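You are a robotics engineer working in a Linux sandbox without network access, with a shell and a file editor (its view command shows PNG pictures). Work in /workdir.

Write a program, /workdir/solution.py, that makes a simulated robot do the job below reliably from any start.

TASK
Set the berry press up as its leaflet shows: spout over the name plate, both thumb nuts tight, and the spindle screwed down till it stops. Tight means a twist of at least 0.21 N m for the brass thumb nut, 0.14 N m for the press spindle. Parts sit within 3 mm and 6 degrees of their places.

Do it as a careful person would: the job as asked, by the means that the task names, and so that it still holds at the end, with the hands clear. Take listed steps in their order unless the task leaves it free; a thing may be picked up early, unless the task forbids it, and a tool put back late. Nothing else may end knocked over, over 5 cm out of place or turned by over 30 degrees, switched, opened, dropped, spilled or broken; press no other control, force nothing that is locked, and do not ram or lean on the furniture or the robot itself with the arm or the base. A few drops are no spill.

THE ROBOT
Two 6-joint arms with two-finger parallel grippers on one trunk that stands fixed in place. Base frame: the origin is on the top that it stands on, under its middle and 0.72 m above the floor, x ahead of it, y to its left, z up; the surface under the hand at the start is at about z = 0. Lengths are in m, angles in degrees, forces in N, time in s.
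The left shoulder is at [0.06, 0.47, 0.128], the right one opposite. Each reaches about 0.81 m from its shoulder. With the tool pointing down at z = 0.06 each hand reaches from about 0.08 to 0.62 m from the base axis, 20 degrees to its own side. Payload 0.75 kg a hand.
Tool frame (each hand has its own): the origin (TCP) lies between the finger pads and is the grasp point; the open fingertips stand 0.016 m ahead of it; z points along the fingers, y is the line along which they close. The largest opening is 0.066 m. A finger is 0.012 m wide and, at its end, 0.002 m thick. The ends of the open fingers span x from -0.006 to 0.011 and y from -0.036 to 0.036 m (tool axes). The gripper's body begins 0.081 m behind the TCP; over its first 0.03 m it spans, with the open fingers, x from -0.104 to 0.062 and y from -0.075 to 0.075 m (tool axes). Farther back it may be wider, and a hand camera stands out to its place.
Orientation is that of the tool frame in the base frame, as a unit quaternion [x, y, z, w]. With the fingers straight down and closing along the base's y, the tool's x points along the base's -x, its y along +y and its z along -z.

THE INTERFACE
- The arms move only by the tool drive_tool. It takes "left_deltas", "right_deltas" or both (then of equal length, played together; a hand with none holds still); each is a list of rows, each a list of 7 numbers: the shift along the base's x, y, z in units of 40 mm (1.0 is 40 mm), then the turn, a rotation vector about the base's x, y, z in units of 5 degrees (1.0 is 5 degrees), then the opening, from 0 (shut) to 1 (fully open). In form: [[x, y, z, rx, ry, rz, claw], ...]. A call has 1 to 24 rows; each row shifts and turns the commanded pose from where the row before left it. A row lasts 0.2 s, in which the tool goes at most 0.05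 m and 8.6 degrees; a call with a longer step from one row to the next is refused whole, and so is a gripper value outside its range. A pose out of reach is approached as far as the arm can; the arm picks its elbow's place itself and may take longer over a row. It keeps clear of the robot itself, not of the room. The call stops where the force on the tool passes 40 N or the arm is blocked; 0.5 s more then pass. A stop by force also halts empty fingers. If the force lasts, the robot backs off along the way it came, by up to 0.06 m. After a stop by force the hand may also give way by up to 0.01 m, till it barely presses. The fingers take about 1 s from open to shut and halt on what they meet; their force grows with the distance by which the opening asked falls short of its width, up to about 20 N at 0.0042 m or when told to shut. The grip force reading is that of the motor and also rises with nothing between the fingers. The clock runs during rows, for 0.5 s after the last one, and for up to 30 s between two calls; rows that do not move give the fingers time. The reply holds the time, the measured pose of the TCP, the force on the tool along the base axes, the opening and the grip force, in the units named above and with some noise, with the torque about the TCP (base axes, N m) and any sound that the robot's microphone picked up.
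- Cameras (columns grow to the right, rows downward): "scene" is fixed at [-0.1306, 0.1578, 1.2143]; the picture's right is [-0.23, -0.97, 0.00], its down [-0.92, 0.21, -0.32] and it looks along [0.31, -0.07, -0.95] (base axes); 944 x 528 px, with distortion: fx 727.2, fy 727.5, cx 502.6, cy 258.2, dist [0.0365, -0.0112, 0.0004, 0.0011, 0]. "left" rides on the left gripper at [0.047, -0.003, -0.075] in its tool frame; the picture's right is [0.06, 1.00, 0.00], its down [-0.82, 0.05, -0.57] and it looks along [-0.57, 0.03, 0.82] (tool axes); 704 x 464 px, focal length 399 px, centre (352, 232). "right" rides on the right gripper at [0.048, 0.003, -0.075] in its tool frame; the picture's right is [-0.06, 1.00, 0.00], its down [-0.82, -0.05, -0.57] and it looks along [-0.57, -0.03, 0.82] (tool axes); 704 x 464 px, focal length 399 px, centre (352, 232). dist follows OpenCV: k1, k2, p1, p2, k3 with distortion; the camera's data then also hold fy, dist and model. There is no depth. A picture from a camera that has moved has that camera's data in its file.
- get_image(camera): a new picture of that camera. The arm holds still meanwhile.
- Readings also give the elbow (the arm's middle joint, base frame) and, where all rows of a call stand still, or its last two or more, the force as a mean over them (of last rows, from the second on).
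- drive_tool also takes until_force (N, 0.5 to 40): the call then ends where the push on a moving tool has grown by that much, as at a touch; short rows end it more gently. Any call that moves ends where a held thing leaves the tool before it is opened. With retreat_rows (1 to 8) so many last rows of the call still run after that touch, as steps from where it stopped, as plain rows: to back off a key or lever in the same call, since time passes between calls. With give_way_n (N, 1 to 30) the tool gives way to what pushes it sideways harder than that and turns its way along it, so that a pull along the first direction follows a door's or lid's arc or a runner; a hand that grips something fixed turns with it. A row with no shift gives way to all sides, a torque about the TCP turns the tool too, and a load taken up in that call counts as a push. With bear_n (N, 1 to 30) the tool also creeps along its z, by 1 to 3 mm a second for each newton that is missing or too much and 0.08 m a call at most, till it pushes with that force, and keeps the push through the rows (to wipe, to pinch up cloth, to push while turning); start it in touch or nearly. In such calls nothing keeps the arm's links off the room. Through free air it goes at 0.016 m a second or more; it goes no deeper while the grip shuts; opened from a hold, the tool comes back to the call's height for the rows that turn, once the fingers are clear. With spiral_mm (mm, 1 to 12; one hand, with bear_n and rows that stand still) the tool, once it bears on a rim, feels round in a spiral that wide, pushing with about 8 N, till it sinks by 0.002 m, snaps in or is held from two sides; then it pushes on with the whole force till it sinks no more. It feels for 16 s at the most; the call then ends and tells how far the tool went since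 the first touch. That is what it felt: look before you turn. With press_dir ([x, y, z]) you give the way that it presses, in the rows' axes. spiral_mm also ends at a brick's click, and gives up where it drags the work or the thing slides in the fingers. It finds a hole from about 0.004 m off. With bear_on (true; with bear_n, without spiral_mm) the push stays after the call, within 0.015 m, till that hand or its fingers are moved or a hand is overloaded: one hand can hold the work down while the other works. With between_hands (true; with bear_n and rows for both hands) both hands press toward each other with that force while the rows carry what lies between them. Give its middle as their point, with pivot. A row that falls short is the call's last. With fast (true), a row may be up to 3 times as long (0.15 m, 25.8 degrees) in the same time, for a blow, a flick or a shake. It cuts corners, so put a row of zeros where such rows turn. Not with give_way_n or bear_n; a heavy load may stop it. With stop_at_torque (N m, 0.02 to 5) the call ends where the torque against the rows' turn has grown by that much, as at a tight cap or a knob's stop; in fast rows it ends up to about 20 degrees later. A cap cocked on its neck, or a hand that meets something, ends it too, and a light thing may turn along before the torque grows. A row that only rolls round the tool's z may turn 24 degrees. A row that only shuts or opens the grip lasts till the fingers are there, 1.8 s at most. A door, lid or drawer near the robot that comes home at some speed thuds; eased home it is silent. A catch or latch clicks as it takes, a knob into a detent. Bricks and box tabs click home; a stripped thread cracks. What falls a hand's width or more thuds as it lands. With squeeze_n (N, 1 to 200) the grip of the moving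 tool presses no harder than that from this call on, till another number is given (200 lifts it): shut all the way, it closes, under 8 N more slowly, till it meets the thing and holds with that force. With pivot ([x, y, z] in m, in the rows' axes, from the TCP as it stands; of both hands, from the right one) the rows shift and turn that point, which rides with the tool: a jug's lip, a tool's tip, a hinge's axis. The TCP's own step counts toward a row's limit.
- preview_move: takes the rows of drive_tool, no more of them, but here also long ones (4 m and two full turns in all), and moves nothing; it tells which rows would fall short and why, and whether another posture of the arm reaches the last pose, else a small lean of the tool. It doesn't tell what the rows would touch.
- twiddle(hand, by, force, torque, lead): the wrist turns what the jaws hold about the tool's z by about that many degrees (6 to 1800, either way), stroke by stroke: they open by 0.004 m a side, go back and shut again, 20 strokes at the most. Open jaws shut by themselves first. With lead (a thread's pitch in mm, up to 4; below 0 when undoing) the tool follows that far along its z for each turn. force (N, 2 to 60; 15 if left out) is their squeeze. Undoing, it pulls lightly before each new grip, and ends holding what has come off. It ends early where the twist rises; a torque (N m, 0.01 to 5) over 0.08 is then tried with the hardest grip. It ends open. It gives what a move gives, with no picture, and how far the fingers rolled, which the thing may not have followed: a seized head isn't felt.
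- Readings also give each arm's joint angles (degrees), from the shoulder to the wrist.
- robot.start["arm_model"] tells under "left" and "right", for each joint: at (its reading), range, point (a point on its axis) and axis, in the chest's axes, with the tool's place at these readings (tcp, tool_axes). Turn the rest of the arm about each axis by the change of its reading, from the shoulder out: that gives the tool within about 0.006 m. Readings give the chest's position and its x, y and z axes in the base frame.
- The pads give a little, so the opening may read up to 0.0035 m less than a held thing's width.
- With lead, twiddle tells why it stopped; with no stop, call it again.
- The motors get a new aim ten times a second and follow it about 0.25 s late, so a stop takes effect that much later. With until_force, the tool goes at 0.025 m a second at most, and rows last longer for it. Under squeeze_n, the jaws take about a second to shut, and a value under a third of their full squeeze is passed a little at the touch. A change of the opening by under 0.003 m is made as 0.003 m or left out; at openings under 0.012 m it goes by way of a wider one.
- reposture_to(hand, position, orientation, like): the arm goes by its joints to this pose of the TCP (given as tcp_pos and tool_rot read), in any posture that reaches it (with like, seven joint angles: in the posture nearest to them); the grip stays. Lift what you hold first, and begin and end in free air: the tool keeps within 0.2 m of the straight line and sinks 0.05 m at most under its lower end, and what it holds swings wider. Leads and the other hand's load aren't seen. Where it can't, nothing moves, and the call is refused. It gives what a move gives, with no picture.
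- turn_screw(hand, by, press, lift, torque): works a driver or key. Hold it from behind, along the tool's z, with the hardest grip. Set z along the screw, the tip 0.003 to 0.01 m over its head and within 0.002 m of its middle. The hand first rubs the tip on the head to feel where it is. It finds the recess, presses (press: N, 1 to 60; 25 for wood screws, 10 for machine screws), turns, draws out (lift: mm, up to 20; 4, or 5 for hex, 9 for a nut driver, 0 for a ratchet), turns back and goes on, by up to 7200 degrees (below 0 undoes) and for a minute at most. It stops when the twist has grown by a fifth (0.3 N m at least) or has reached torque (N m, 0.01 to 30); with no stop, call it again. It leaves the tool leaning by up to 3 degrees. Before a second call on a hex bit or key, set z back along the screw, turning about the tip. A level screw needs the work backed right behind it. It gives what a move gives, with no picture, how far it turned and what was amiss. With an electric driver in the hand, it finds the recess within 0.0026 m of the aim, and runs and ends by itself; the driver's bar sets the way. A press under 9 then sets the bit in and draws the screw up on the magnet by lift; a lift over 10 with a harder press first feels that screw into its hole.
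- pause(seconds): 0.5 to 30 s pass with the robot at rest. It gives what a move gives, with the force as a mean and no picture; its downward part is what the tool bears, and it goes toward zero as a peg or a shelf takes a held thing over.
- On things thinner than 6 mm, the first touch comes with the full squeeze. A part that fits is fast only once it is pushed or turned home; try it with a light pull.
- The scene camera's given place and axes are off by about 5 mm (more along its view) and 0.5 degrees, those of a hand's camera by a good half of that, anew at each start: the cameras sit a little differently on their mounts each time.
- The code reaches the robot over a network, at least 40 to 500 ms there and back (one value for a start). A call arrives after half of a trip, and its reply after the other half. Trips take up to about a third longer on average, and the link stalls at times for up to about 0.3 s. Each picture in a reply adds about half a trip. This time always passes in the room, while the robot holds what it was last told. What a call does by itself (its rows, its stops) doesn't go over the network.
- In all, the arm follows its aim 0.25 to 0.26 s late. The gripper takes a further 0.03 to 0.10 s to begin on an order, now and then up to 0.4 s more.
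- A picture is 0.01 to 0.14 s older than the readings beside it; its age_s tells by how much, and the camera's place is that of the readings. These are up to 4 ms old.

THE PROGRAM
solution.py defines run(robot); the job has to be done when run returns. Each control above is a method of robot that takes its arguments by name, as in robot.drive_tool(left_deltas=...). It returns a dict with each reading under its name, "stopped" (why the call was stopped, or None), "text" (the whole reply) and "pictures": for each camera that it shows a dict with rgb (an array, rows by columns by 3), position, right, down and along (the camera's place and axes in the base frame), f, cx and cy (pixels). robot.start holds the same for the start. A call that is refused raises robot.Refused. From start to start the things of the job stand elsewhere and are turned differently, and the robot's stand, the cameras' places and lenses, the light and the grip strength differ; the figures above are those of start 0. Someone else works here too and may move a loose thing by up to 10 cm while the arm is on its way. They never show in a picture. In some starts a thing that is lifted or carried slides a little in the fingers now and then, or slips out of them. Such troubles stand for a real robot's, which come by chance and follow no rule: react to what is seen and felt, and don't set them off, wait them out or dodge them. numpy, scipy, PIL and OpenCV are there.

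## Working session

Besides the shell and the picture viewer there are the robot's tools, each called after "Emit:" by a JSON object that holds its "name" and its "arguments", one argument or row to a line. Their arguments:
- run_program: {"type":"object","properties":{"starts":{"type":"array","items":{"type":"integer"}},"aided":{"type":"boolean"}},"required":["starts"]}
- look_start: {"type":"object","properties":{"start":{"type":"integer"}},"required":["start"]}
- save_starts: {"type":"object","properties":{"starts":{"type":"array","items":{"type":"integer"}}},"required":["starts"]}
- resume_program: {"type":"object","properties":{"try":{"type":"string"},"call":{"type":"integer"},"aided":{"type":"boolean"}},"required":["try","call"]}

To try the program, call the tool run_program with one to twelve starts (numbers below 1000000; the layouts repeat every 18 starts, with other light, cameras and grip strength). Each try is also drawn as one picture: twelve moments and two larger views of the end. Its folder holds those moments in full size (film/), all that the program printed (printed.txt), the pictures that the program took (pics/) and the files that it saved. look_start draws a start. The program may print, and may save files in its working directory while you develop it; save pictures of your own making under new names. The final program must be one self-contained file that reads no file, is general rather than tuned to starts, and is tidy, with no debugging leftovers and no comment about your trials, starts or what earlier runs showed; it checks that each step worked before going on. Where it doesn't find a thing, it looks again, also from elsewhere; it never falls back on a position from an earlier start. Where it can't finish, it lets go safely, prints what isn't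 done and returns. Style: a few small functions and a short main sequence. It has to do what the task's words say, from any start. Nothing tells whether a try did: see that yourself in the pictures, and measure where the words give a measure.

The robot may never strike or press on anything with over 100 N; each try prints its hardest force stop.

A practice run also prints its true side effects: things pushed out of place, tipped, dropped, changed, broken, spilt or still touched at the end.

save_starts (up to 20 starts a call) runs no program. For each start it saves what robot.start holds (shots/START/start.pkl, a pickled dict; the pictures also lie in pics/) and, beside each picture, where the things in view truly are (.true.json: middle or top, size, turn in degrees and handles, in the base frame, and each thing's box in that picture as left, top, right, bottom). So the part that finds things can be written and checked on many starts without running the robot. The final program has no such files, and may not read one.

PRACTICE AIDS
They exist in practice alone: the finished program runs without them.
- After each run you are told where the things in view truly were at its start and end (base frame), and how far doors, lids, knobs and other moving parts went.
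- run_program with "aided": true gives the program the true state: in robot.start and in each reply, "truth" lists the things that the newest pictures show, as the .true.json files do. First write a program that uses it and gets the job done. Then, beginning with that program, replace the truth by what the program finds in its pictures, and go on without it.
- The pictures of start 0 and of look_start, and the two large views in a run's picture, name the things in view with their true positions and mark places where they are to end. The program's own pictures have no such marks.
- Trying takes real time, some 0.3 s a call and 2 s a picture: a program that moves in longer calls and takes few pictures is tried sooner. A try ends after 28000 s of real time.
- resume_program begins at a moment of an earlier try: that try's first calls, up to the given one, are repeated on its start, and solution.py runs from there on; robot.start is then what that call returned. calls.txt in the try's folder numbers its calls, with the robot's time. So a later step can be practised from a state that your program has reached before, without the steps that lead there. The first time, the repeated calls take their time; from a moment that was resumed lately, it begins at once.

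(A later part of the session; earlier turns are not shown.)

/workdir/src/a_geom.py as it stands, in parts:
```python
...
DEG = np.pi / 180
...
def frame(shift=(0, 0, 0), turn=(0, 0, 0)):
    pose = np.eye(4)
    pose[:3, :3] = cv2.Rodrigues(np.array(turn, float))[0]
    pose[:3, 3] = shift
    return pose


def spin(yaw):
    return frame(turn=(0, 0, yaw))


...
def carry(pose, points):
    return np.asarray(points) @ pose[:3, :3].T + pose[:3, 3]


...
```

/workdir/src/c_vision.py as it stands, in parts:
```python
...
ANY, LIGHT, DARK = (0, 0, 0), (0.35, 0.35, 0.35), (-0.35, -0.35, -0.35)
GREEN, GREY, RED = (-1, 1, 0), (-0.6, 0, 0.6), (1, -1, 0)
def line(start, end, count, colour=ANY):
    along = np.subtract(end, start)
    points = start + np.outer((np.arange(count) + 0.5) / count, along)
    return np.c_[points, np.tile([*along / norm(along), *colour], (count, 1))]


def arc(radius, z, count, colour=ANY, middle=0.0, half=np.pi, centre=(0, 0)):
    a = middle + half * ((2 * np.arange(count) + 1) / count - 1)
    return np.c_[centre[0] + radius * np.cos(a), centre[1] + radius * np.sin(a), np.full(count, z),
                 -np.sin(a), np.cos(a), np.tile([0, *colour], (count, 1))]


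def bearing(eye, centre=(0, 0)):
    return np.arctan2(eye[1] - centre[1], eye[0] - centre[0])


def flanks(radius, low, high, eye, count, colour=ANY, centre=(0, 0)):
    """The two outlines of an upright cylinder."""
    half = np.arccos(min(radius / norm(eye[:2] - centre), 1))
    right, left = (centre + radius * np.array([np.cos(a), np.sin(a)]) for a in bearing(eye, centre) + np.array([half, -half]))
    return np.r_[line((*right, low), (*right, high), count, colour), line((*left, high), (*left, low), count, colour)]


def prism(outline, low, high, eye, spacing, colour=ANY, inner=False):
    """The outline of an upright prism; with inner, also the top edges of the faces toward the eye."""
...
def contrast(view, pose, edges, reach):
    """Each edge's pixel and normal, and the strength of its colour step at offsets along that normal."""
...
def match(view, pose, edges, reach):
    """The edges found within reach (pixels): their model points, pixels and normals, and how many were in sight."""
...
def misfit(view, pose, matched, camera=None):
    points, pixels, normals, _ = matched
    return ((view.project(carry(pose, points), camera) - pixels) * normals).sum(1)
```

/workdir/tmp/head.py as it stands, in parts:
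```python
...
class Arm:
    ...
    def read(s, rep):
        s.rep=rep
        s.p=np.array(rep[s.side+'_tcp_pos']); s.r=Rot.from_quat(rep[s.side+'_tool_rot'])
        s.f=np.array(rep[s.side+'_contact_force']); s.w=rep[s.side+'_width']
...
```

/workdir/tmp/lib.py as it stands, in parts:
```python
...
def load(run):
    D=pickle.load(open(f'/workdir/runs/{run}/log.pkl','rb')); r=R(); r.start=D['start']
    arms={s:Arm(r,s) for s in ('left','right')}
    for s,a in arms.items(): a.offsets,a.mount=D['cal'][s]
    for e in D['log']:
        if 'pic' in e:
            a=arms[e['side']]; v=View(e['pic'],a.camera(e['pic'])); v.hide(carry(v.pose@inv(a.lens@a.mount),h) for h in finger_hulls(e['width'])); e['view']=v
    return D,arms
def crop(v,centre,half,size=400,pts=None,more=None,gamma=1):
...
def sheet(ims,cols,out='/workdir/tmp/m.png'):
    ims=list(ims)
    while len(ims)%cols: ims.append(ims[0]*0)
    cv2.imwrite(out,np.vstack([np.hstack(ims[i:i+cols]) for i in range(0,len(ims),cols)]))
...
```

View /workdir/tmp/m.png

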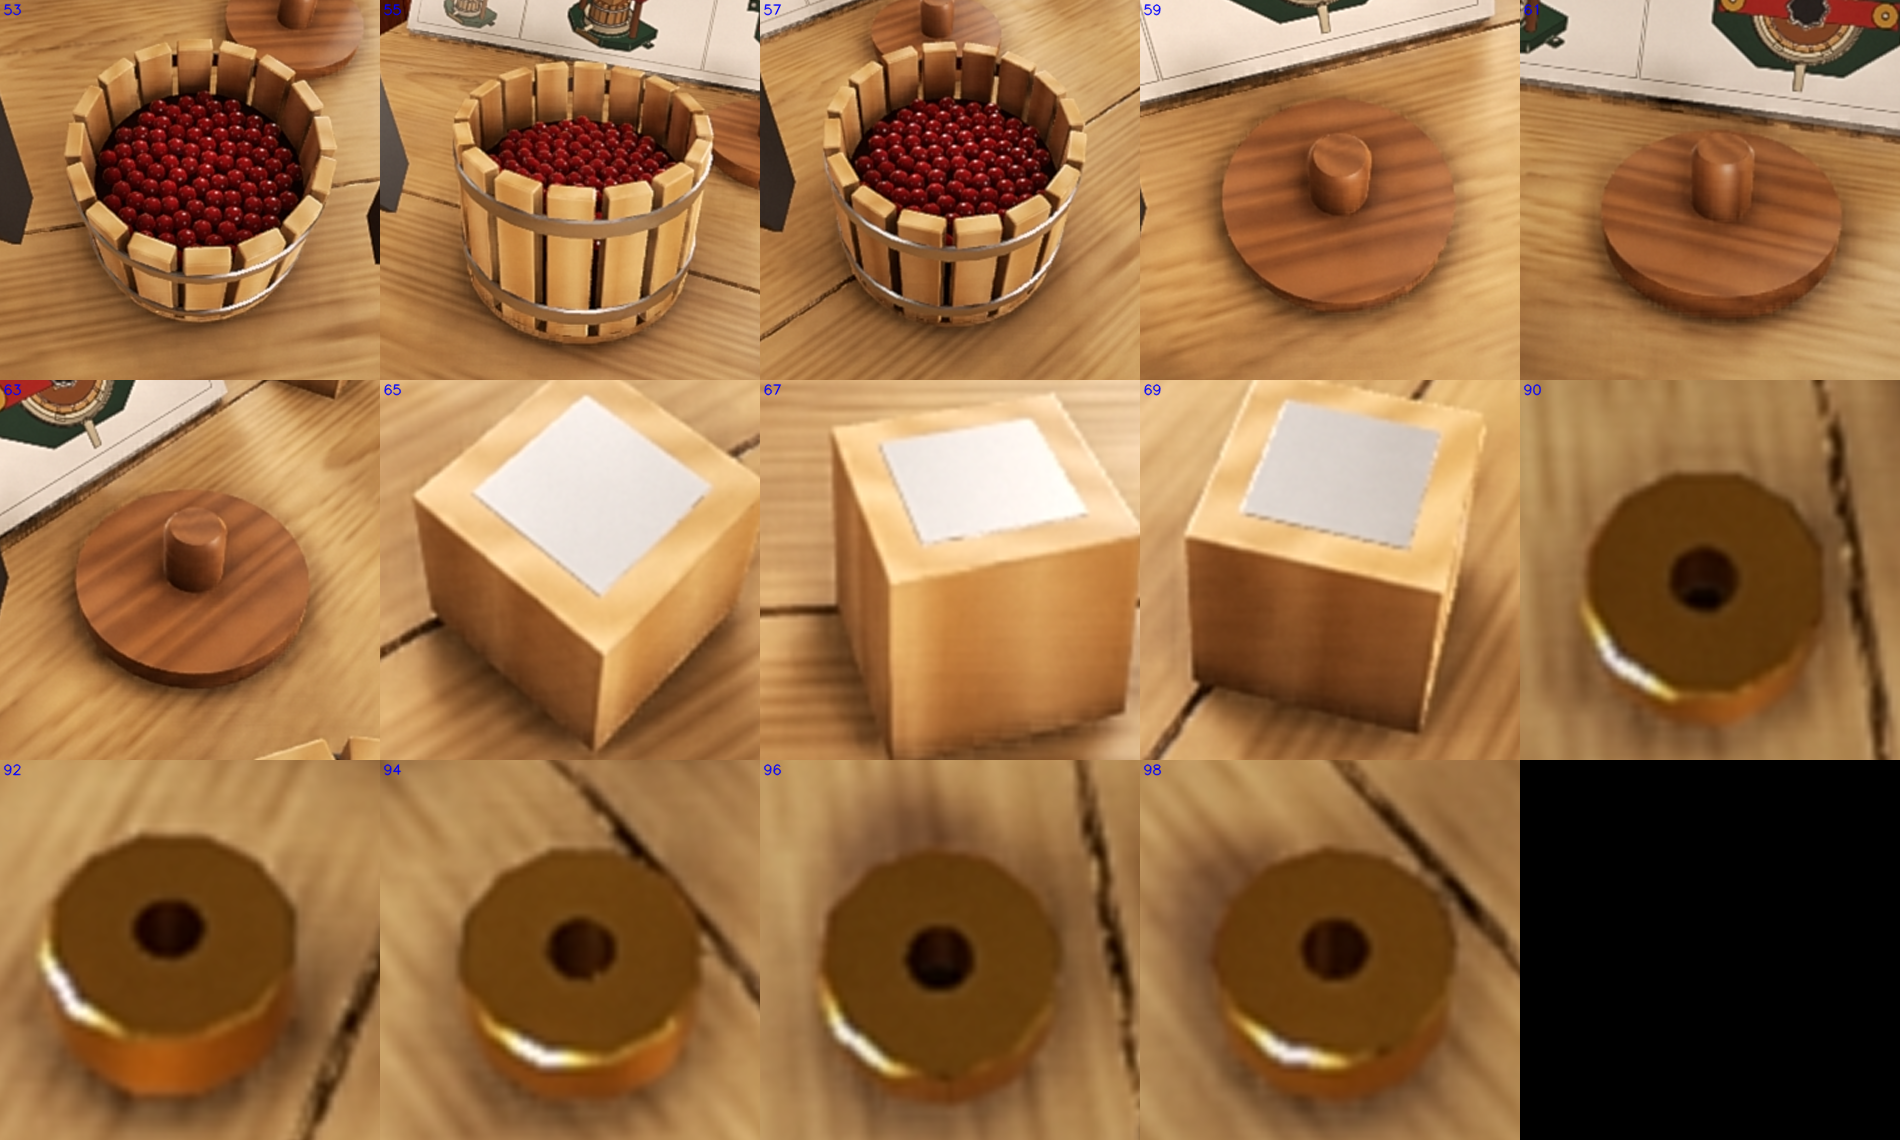

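```bash
cd /workdir && cat > tmp/dims.py <<'E'
exec(open('/workdir/tmp/lib.py').read())
from scipy.optimize import least_squares
WHITE=(0,0,0.7); BROWN=(0.3,-0.8,-0.2)
def near(r,z,eye,n,c=ANY,half=1.2,centre=(0,0)): return arc(r,z,n,c,bearing(eye,centre),half,centre)
def far(r,z,eye,n,c=ANY,half=1.6,centre=(0,0)): return arc(r,z,n,c,bearing(eye,centre)+np.pi,half,centre)
def square(a,b): return np.array([(a,-b),(a,b),(-a,b),(-a,-b)])
def pan(eye,p):
    R,Rf,zf,Ri,zi,rs,z0,z1=p
    a,b=np.array([-.072,0,z0]),np.array([-.095,0,z1]); n=np.cross(b-a,eye-a); n*=rs/norm(n)
    return np.r_[arc(R,.027,48,WHITE),near(Rf,zf,eye,12,ANY,.7),far(Ri,zi,eye,20,LIGHT,1.2),line(a+n,b+n,8,WHITE),line(b-n,a-n,8,WHITE)]
def drum(eye,p):
    Ro,Ri,zb,Rh,h1,h2,h3,h4=p
    return np.r_[far(Ro,.075,eye,30,ANY),arc(Ri,.075,60,DARK),far(Ri,zb,eye,20,DARK,1.1),*[near(Rh,h,eye,16,ANY,.7) for h in (h1,h2,h3,h4)]]
def plate(eye,p):
    R,t,r,h=p
    return np.r_[far(R,t,eye,30,BROWN),near(R,0,eye,20,BROWN),near(R,t,eye,16,LIGHT,1.),near(r,h,eye,8,LIGHT),near(r,t,eye,8,DARK),flanks(r,t+.002,h-.002,eye,5)]
def block(eye,p):
    a,h,s,hs=p
    o=square(a,a); q=square(s,s); E=[]
    for u,v in zip(o,np.roll(o,-1,0)): E.append(line((*u,h),(*v,h),8,LIGHT))
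    for u,v in zip(q,np.roll(q,-1,0)): E.append(line((*u,hs),(*v,hs),8,GREY))
    E.append(prism(o,0,h,eye,.042/7.5))
    return np.vstack(E)
def yoke(eye,p):
    w,l,h,rh,yh,rb,hb=p
    return np.r_[prism(square(w,l),0,h,eye,.007,RED,True),arc(rh,h,12,DARK,centre=(0,yh)),arc(rh,h,12,DARK,centre=(0,-yh)),far(rb,hb,eye,10,GREEN,1.3),near(rb,h,eye,10,GREEN)]
def column(eye,p):
    R,rb,h,Rc=p
    return np.r_[flanks(R,.03,.108,eye,14),arc(rb,h,16,DARK),far(Rc,h,eye,10,ANY,1.2),near(R,.02,eye,8,ANY,1.)]
def nut(eye,p):
    R,h,rb,lo,Rc=p
    return np.r_[far(Rc,h,eye,24,DARK,1.4),arc(rb,h,14,DARK),near(R,lo,eye,14,(0.3,0,-1),1.2),flanks(R,lo+.001,h-.002,eye,4,(0,0,-1))]
def spindle(eye,p):
    R,A,h,lo,rs=p
    a=np.linspace(0,2*np.pi,49)[:-1]; o=(R+A*np.cos(8*a))[:,None]*np.c_[np.cos(a),np.sin(a)]
    return np.r_[prism(o,lo,h,eye,1,DARK),flanks(rs,.044,.056,eye,6)]
M={'pan':(pan,[.067,.06,0,.057,.003,.0055,.018,.013],np.pi/2),'drum':(drum,[.0505,.044,.048,.0525,.062,.055,.02,.013],0),'plate':(plate,[.0435,.012,.01,.036],0),
 'block':(block,[.021,.039,.014,.04],0),'yoke':(yoke,[.015,.104,.018,.0047,.088,.011,.024],np.pi/2),'column':(column,[.01,.0046,.112,.0095],0),'nut':(nut,[.0148,.015,.0042,.004,.0143],0),'spindle':(spindle,[.0237,.0018,.085,.069,.006],0)}
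runs=[load(r)[0] for r in ('007_start0','007_start15')]
ims=[]
for name in sys.argv[1:]:
    f,p,dy=M[name]; p=np.array(p,float); p0=p.copy()
    S=[]
    for D in runs:
        for e in D['log']:
            if e['tag']=='close' and name in e['thing']['name']:
                t=e['thing']; P=frame((*t['centre'][:2],t['foot_top_z'][0]),(0,0,t['yaw']*DEG+dy))
                if name=='pan': P=P@frame((.0,0,0))
                S.append([e['view'],P,np.zeros(4),t])
    pose=lambda s,x: frame(x[:3])@s[1]@spin(x[3])
    eye=lambda s: carry(inv(pose(s,s[2])),s[0].pose[:3,3])
    for s in S:
        best=[]
        for dx in np.arange(-8,9,2)*1e-3:
            for dy_ in np.arange(-8,9,2)*1e-3:
                x=np.array([dx,dy_,0,0]); st=contrast(s[0],pose(s,x),f(eye(s),p),2)[3]
                best.append((np.clip(np.nan_to_num(st).max(1),0,.05).mean(),*x))
        s[2]=np.array(max(best)[1:])
    for reach in (5,4,3,3,2.5):
        Ms=[]
        for s in S:
            s.append(eye(s)); e=f(s[-1],p); m=match(s[0],pose(s,s[2]),e,reach); Ms.append(([int(np.argmin(norm(e[:,:3]-q,axis=1))) for q in m[0]],m))
        def res(z):
            r=[misfit(s[0],pose(s,z[len(p)+4*i:][:4]),(f(s[-1],z[:len(p)])[idx,:3],*m[1:])) for i,(s,(idx,m)) in enumerate(zip(S,Ms))]
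            return np.r_[np.concatenate(r),(z[:len(p)]-p0)/.004,z[len(p):].reshape(-1,4)[:,2]/.0007,z[len(p):].reshape(-1,4)[:,3]/.1]
        z=least_squares(res,np.r_[p,np.concatenate([s[2] for s in S])],loss='cauchy',f_scale=.7,x_scale=1e-3,max_nfev=12).x
        p=z[:len(p)]
        for i,s in enumerate(S): s[2]=z[len(p)+4*i:][:4]
    print(name,(p*1e3).round(1),np.median(abs(res(z))).round(2)); print((np.array([s[2] for s in S])*1e3).round(1).T)
    for s in S[:: max(1,len(S)//4)][:4]:
        P=pose(s,s[2]); e=f(eye(s),p); m=match(s[0],P,e,2.5)
        ims.append(crop(s[0],carry(P,(0,0,s[3]['size'][2]/2)),max(s[3]['size'])*(.85 if name in('block','nut') else .62),470,carry(P,e[:,:3]),m[1]))
    while len(ims)%4: ims.append(ims[0]*0)
sheet(ims,4)
E
python3 tmp/dims.py pan drum plate block
```

```text
pan [68.  63.3  4.5 54.2  5.2  5.5 13.  13. ] 0.4
[[ 15.    8.8  10.6   9.7   8.3  12.8]
 [ -5.3  -2.1  -4.5  -9.8  -8.6 -13. ]
 [ -3.9   0.4  -0.2   0.1  -0.1  -4.7]
 [  1.2   0.8  15.   -0.9 -30.5  20.4]]
drum [51.6 45.1 45.8 52.1 58.7 54.5 16.1  9.6] 0.43
[[ 2.1  1.4  3.7]
 [-4.5 -3.8 -6.4]
 [ 0.1  0.2 -0.2]
 [-0.3 -0.1 67.9]]
plate [44.4  9.6 11.  36.1] 0.29
[[ 1.8  3.5  2.   2.7  4.   2.2]
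 [-6.4 -5.9 -7.8 -5.6 -4.3 -6.9]
 [ 0.  -1.1 -0.1 -0.   0.1  0.3]
 [14.9  2.1 31.7  0.1 -0.1  0.1]]
block [21.2 39.  14.2 39.6] 0.22
[[ -1.9  -2.1  -2.3   0.4   0.2  -0.1]
 [ -5.3  -5.1  -4.8  -5.2  -5.   -4.5]
 [ -0.1  -0.1   0.9   0.   -0.5   1.4]
 [-11.8 -17.8 -14.6   3.7  -9.5  -0.4]]
```

View /workdir/tmp/m.png

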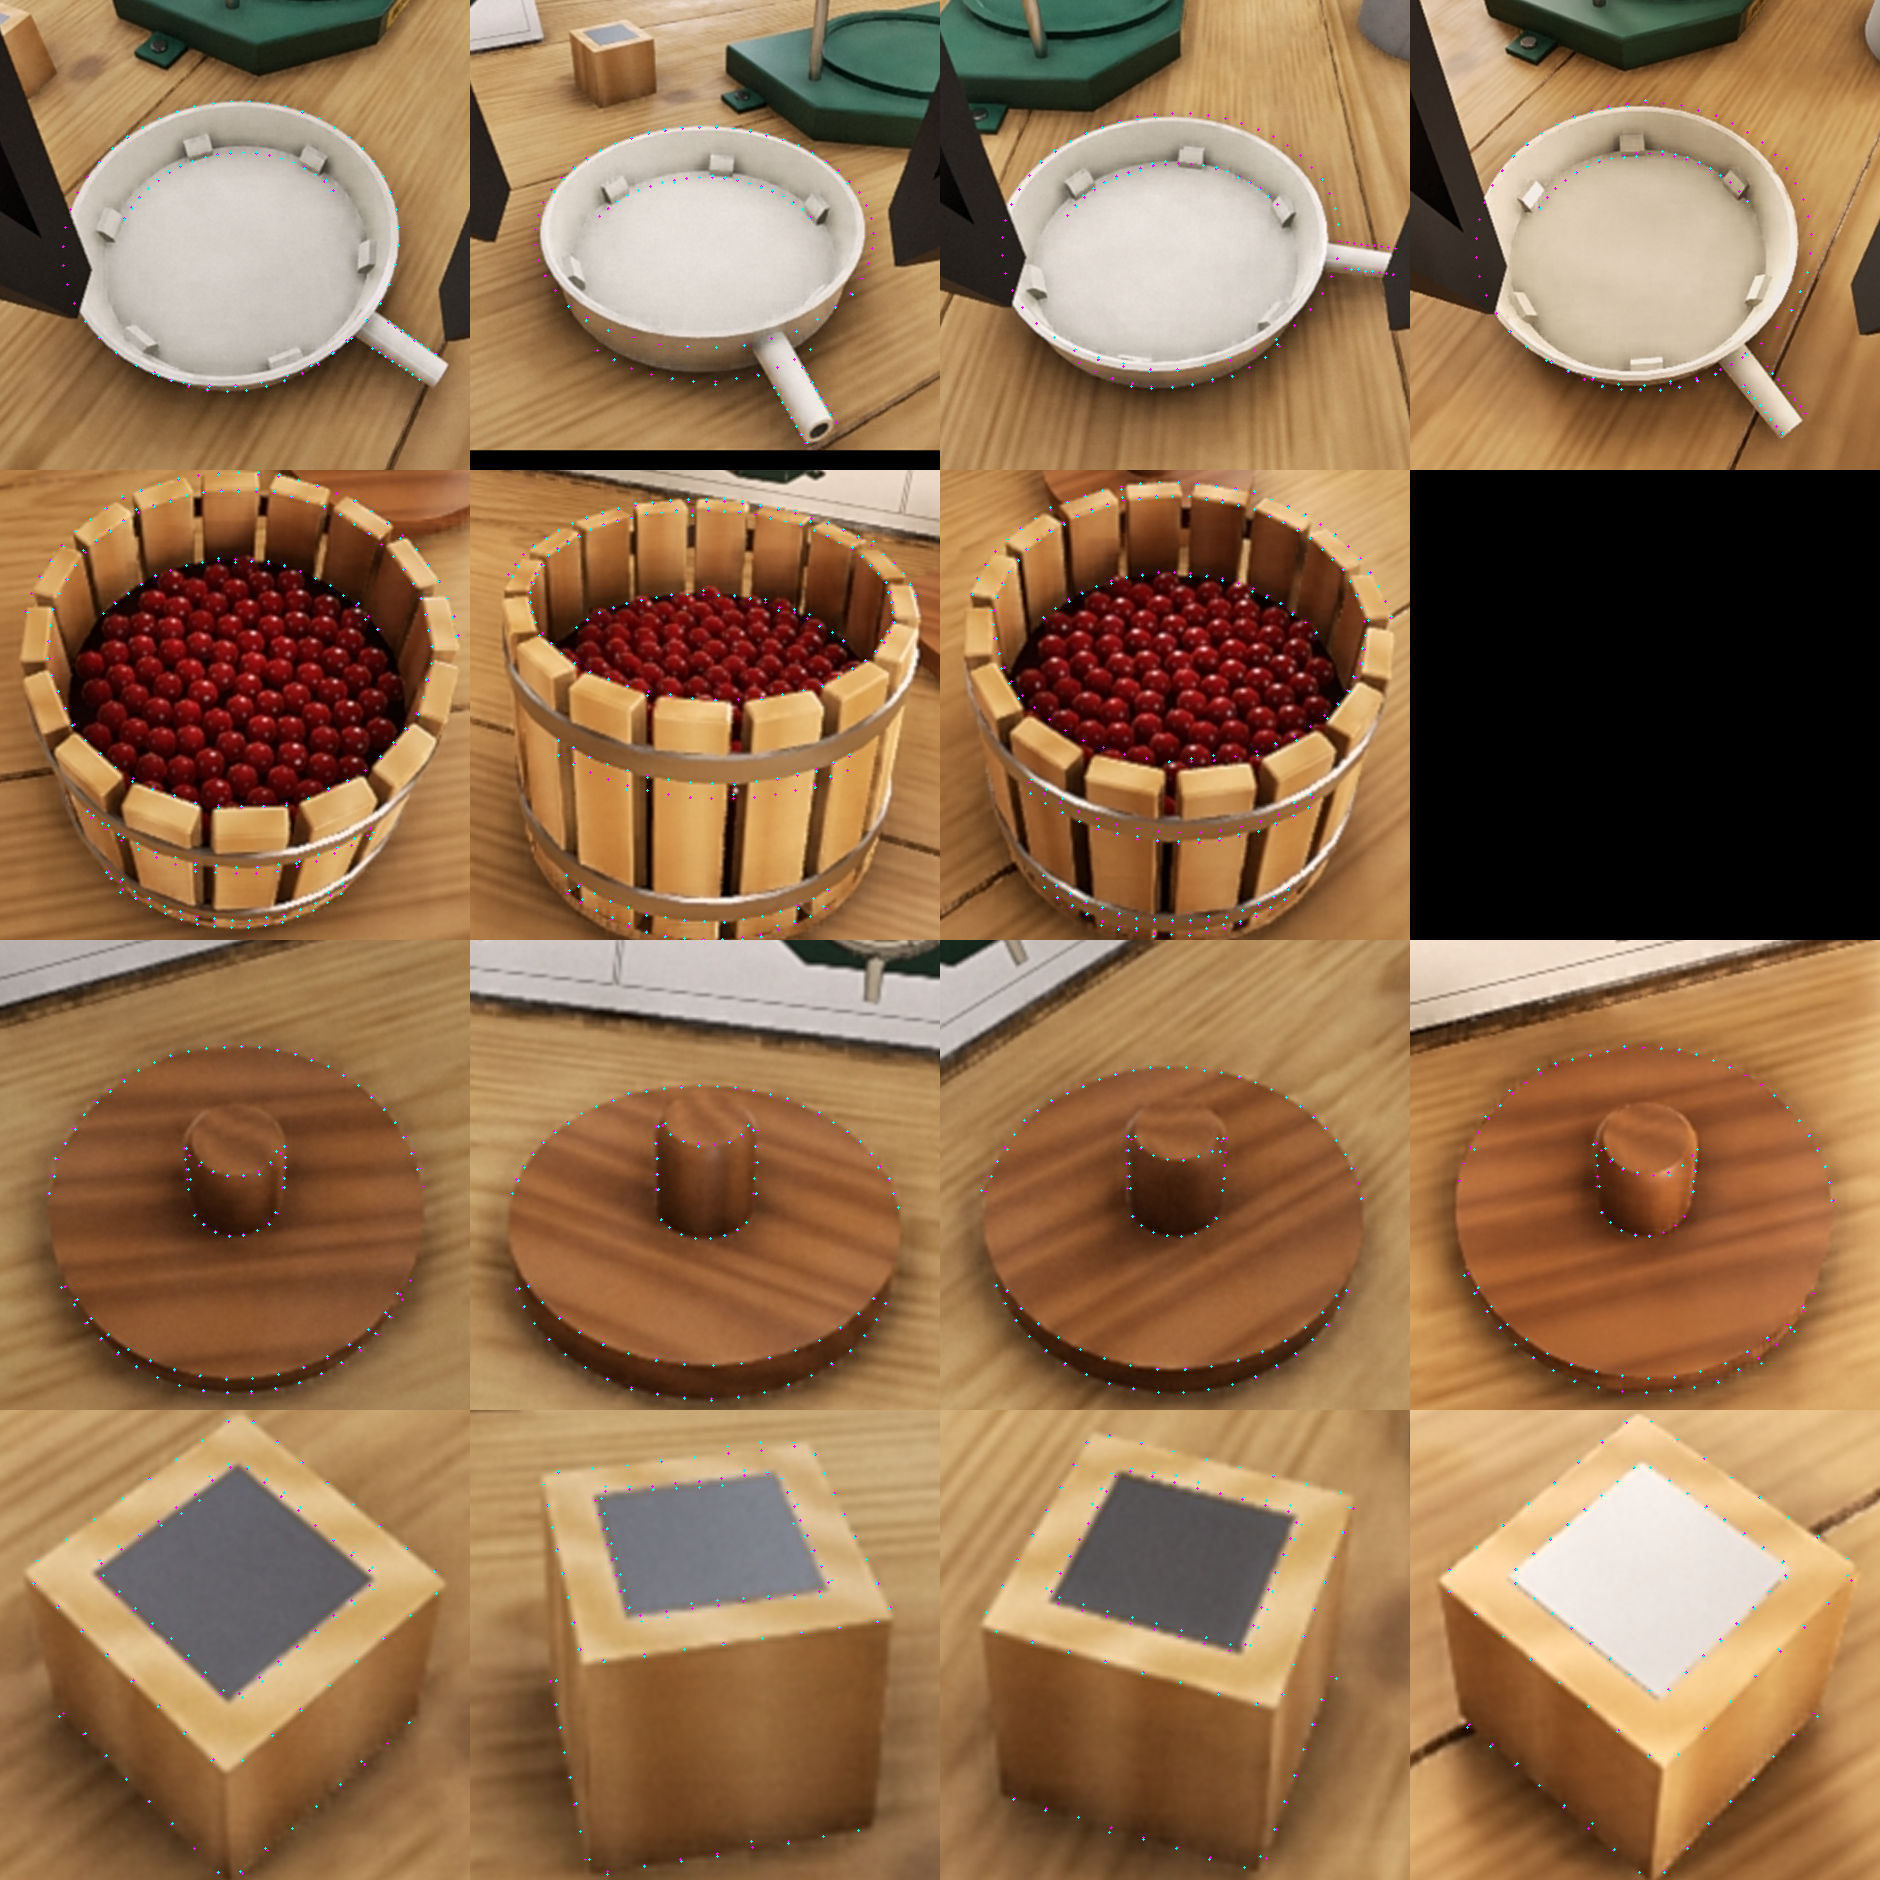

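```bash
cd /workdir && sed -i "s/if name=='pan': P=P@frame((.0,0,0))/if name=='pan': P=P@frame((.0155,0,0))/; s/\[.0505,.044,.048,.0525,.062,.055,.02,.013\]/[.051,.045,.046,.0525,.066,.059,.016,.009]/" tmp/dims.py && python3 tmp/dims.py pan drum | grep -v '^ *\[' ; python3 tmp/dims.py yoke column nut spindle
```

```text
pan [66.1 60.9  3.1 56.4  6.   5.5 13.7 12.8] 0.2
drum [51.8 45.2 45.9 52.5 67.  58.5 15.5  9.7] 0.43
yoke [ 14.8 103.2  16.4   4.5  87.7  11.3  24.1] 0.16
[[ -8.2  -9.1  -8.2  -0.8  -2.   -1.1]
 [ -3.5  -6.5  -2.8  -2.   -0.9  -1.6]
 [  1.9   4.1   2.7   0.   -0.4  -0.1]
 [-18.7 -20.6 -19.8   1.1   1.1   2.4]]
column [  9.6   4.2 113.2   9.1] 0.23
[[ -9.8 -10.2 -10.5 -10.5 -10.6 -10.9  -5.9  -3.   -4.7  -8.5  -4.1  -5.9]
 [ -6.2  -8.5  -5.3  -5.   -6.1  -4.2  -7.   -5.1  -3.7  -7.2  -6.8  -3. ]
 [  0.6  -0.    0.4   0.2  -0.7   0.3   3.8  -2.   -0.8  -0.2  -0.1  -0.1]
 [ -0.   -0.   -0.    0.   -0.   -0.   -0.   -0.1  -0.5  66.6  -0.    0. ]]
nut [14.2 14.6  4.   4.1 14. ] 0.19
[[ -7.3  -7.5  -7.3  -8.7  -8.6  -8.7  -1.9  -1.7  -2.   -2.5  -2.5]
 [ -4.8  -5.2  -4.8  -6.2  -6.7  -5.8  -3.4  -2.9  -3.5  -3.   -2.8]
 [  0.2  -0.    0.1   0.    0.   -0.1   0.1  -0.1   0.   -0.2  -0.1]
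 [  0.    0.   -0.    0.   -0.   -0.1  -0.  -77.    0.  -20.8 110.4]]
spindle [23.2  1.6 84.6 72.8  7.2] 0.32
[[-10.7 -12.7 -11.9]
 [ -4.4  -5.5  -3.3]
 [ -1.3   0.3  -0. ]
 [  7.   -3.2  -7.8]]
```

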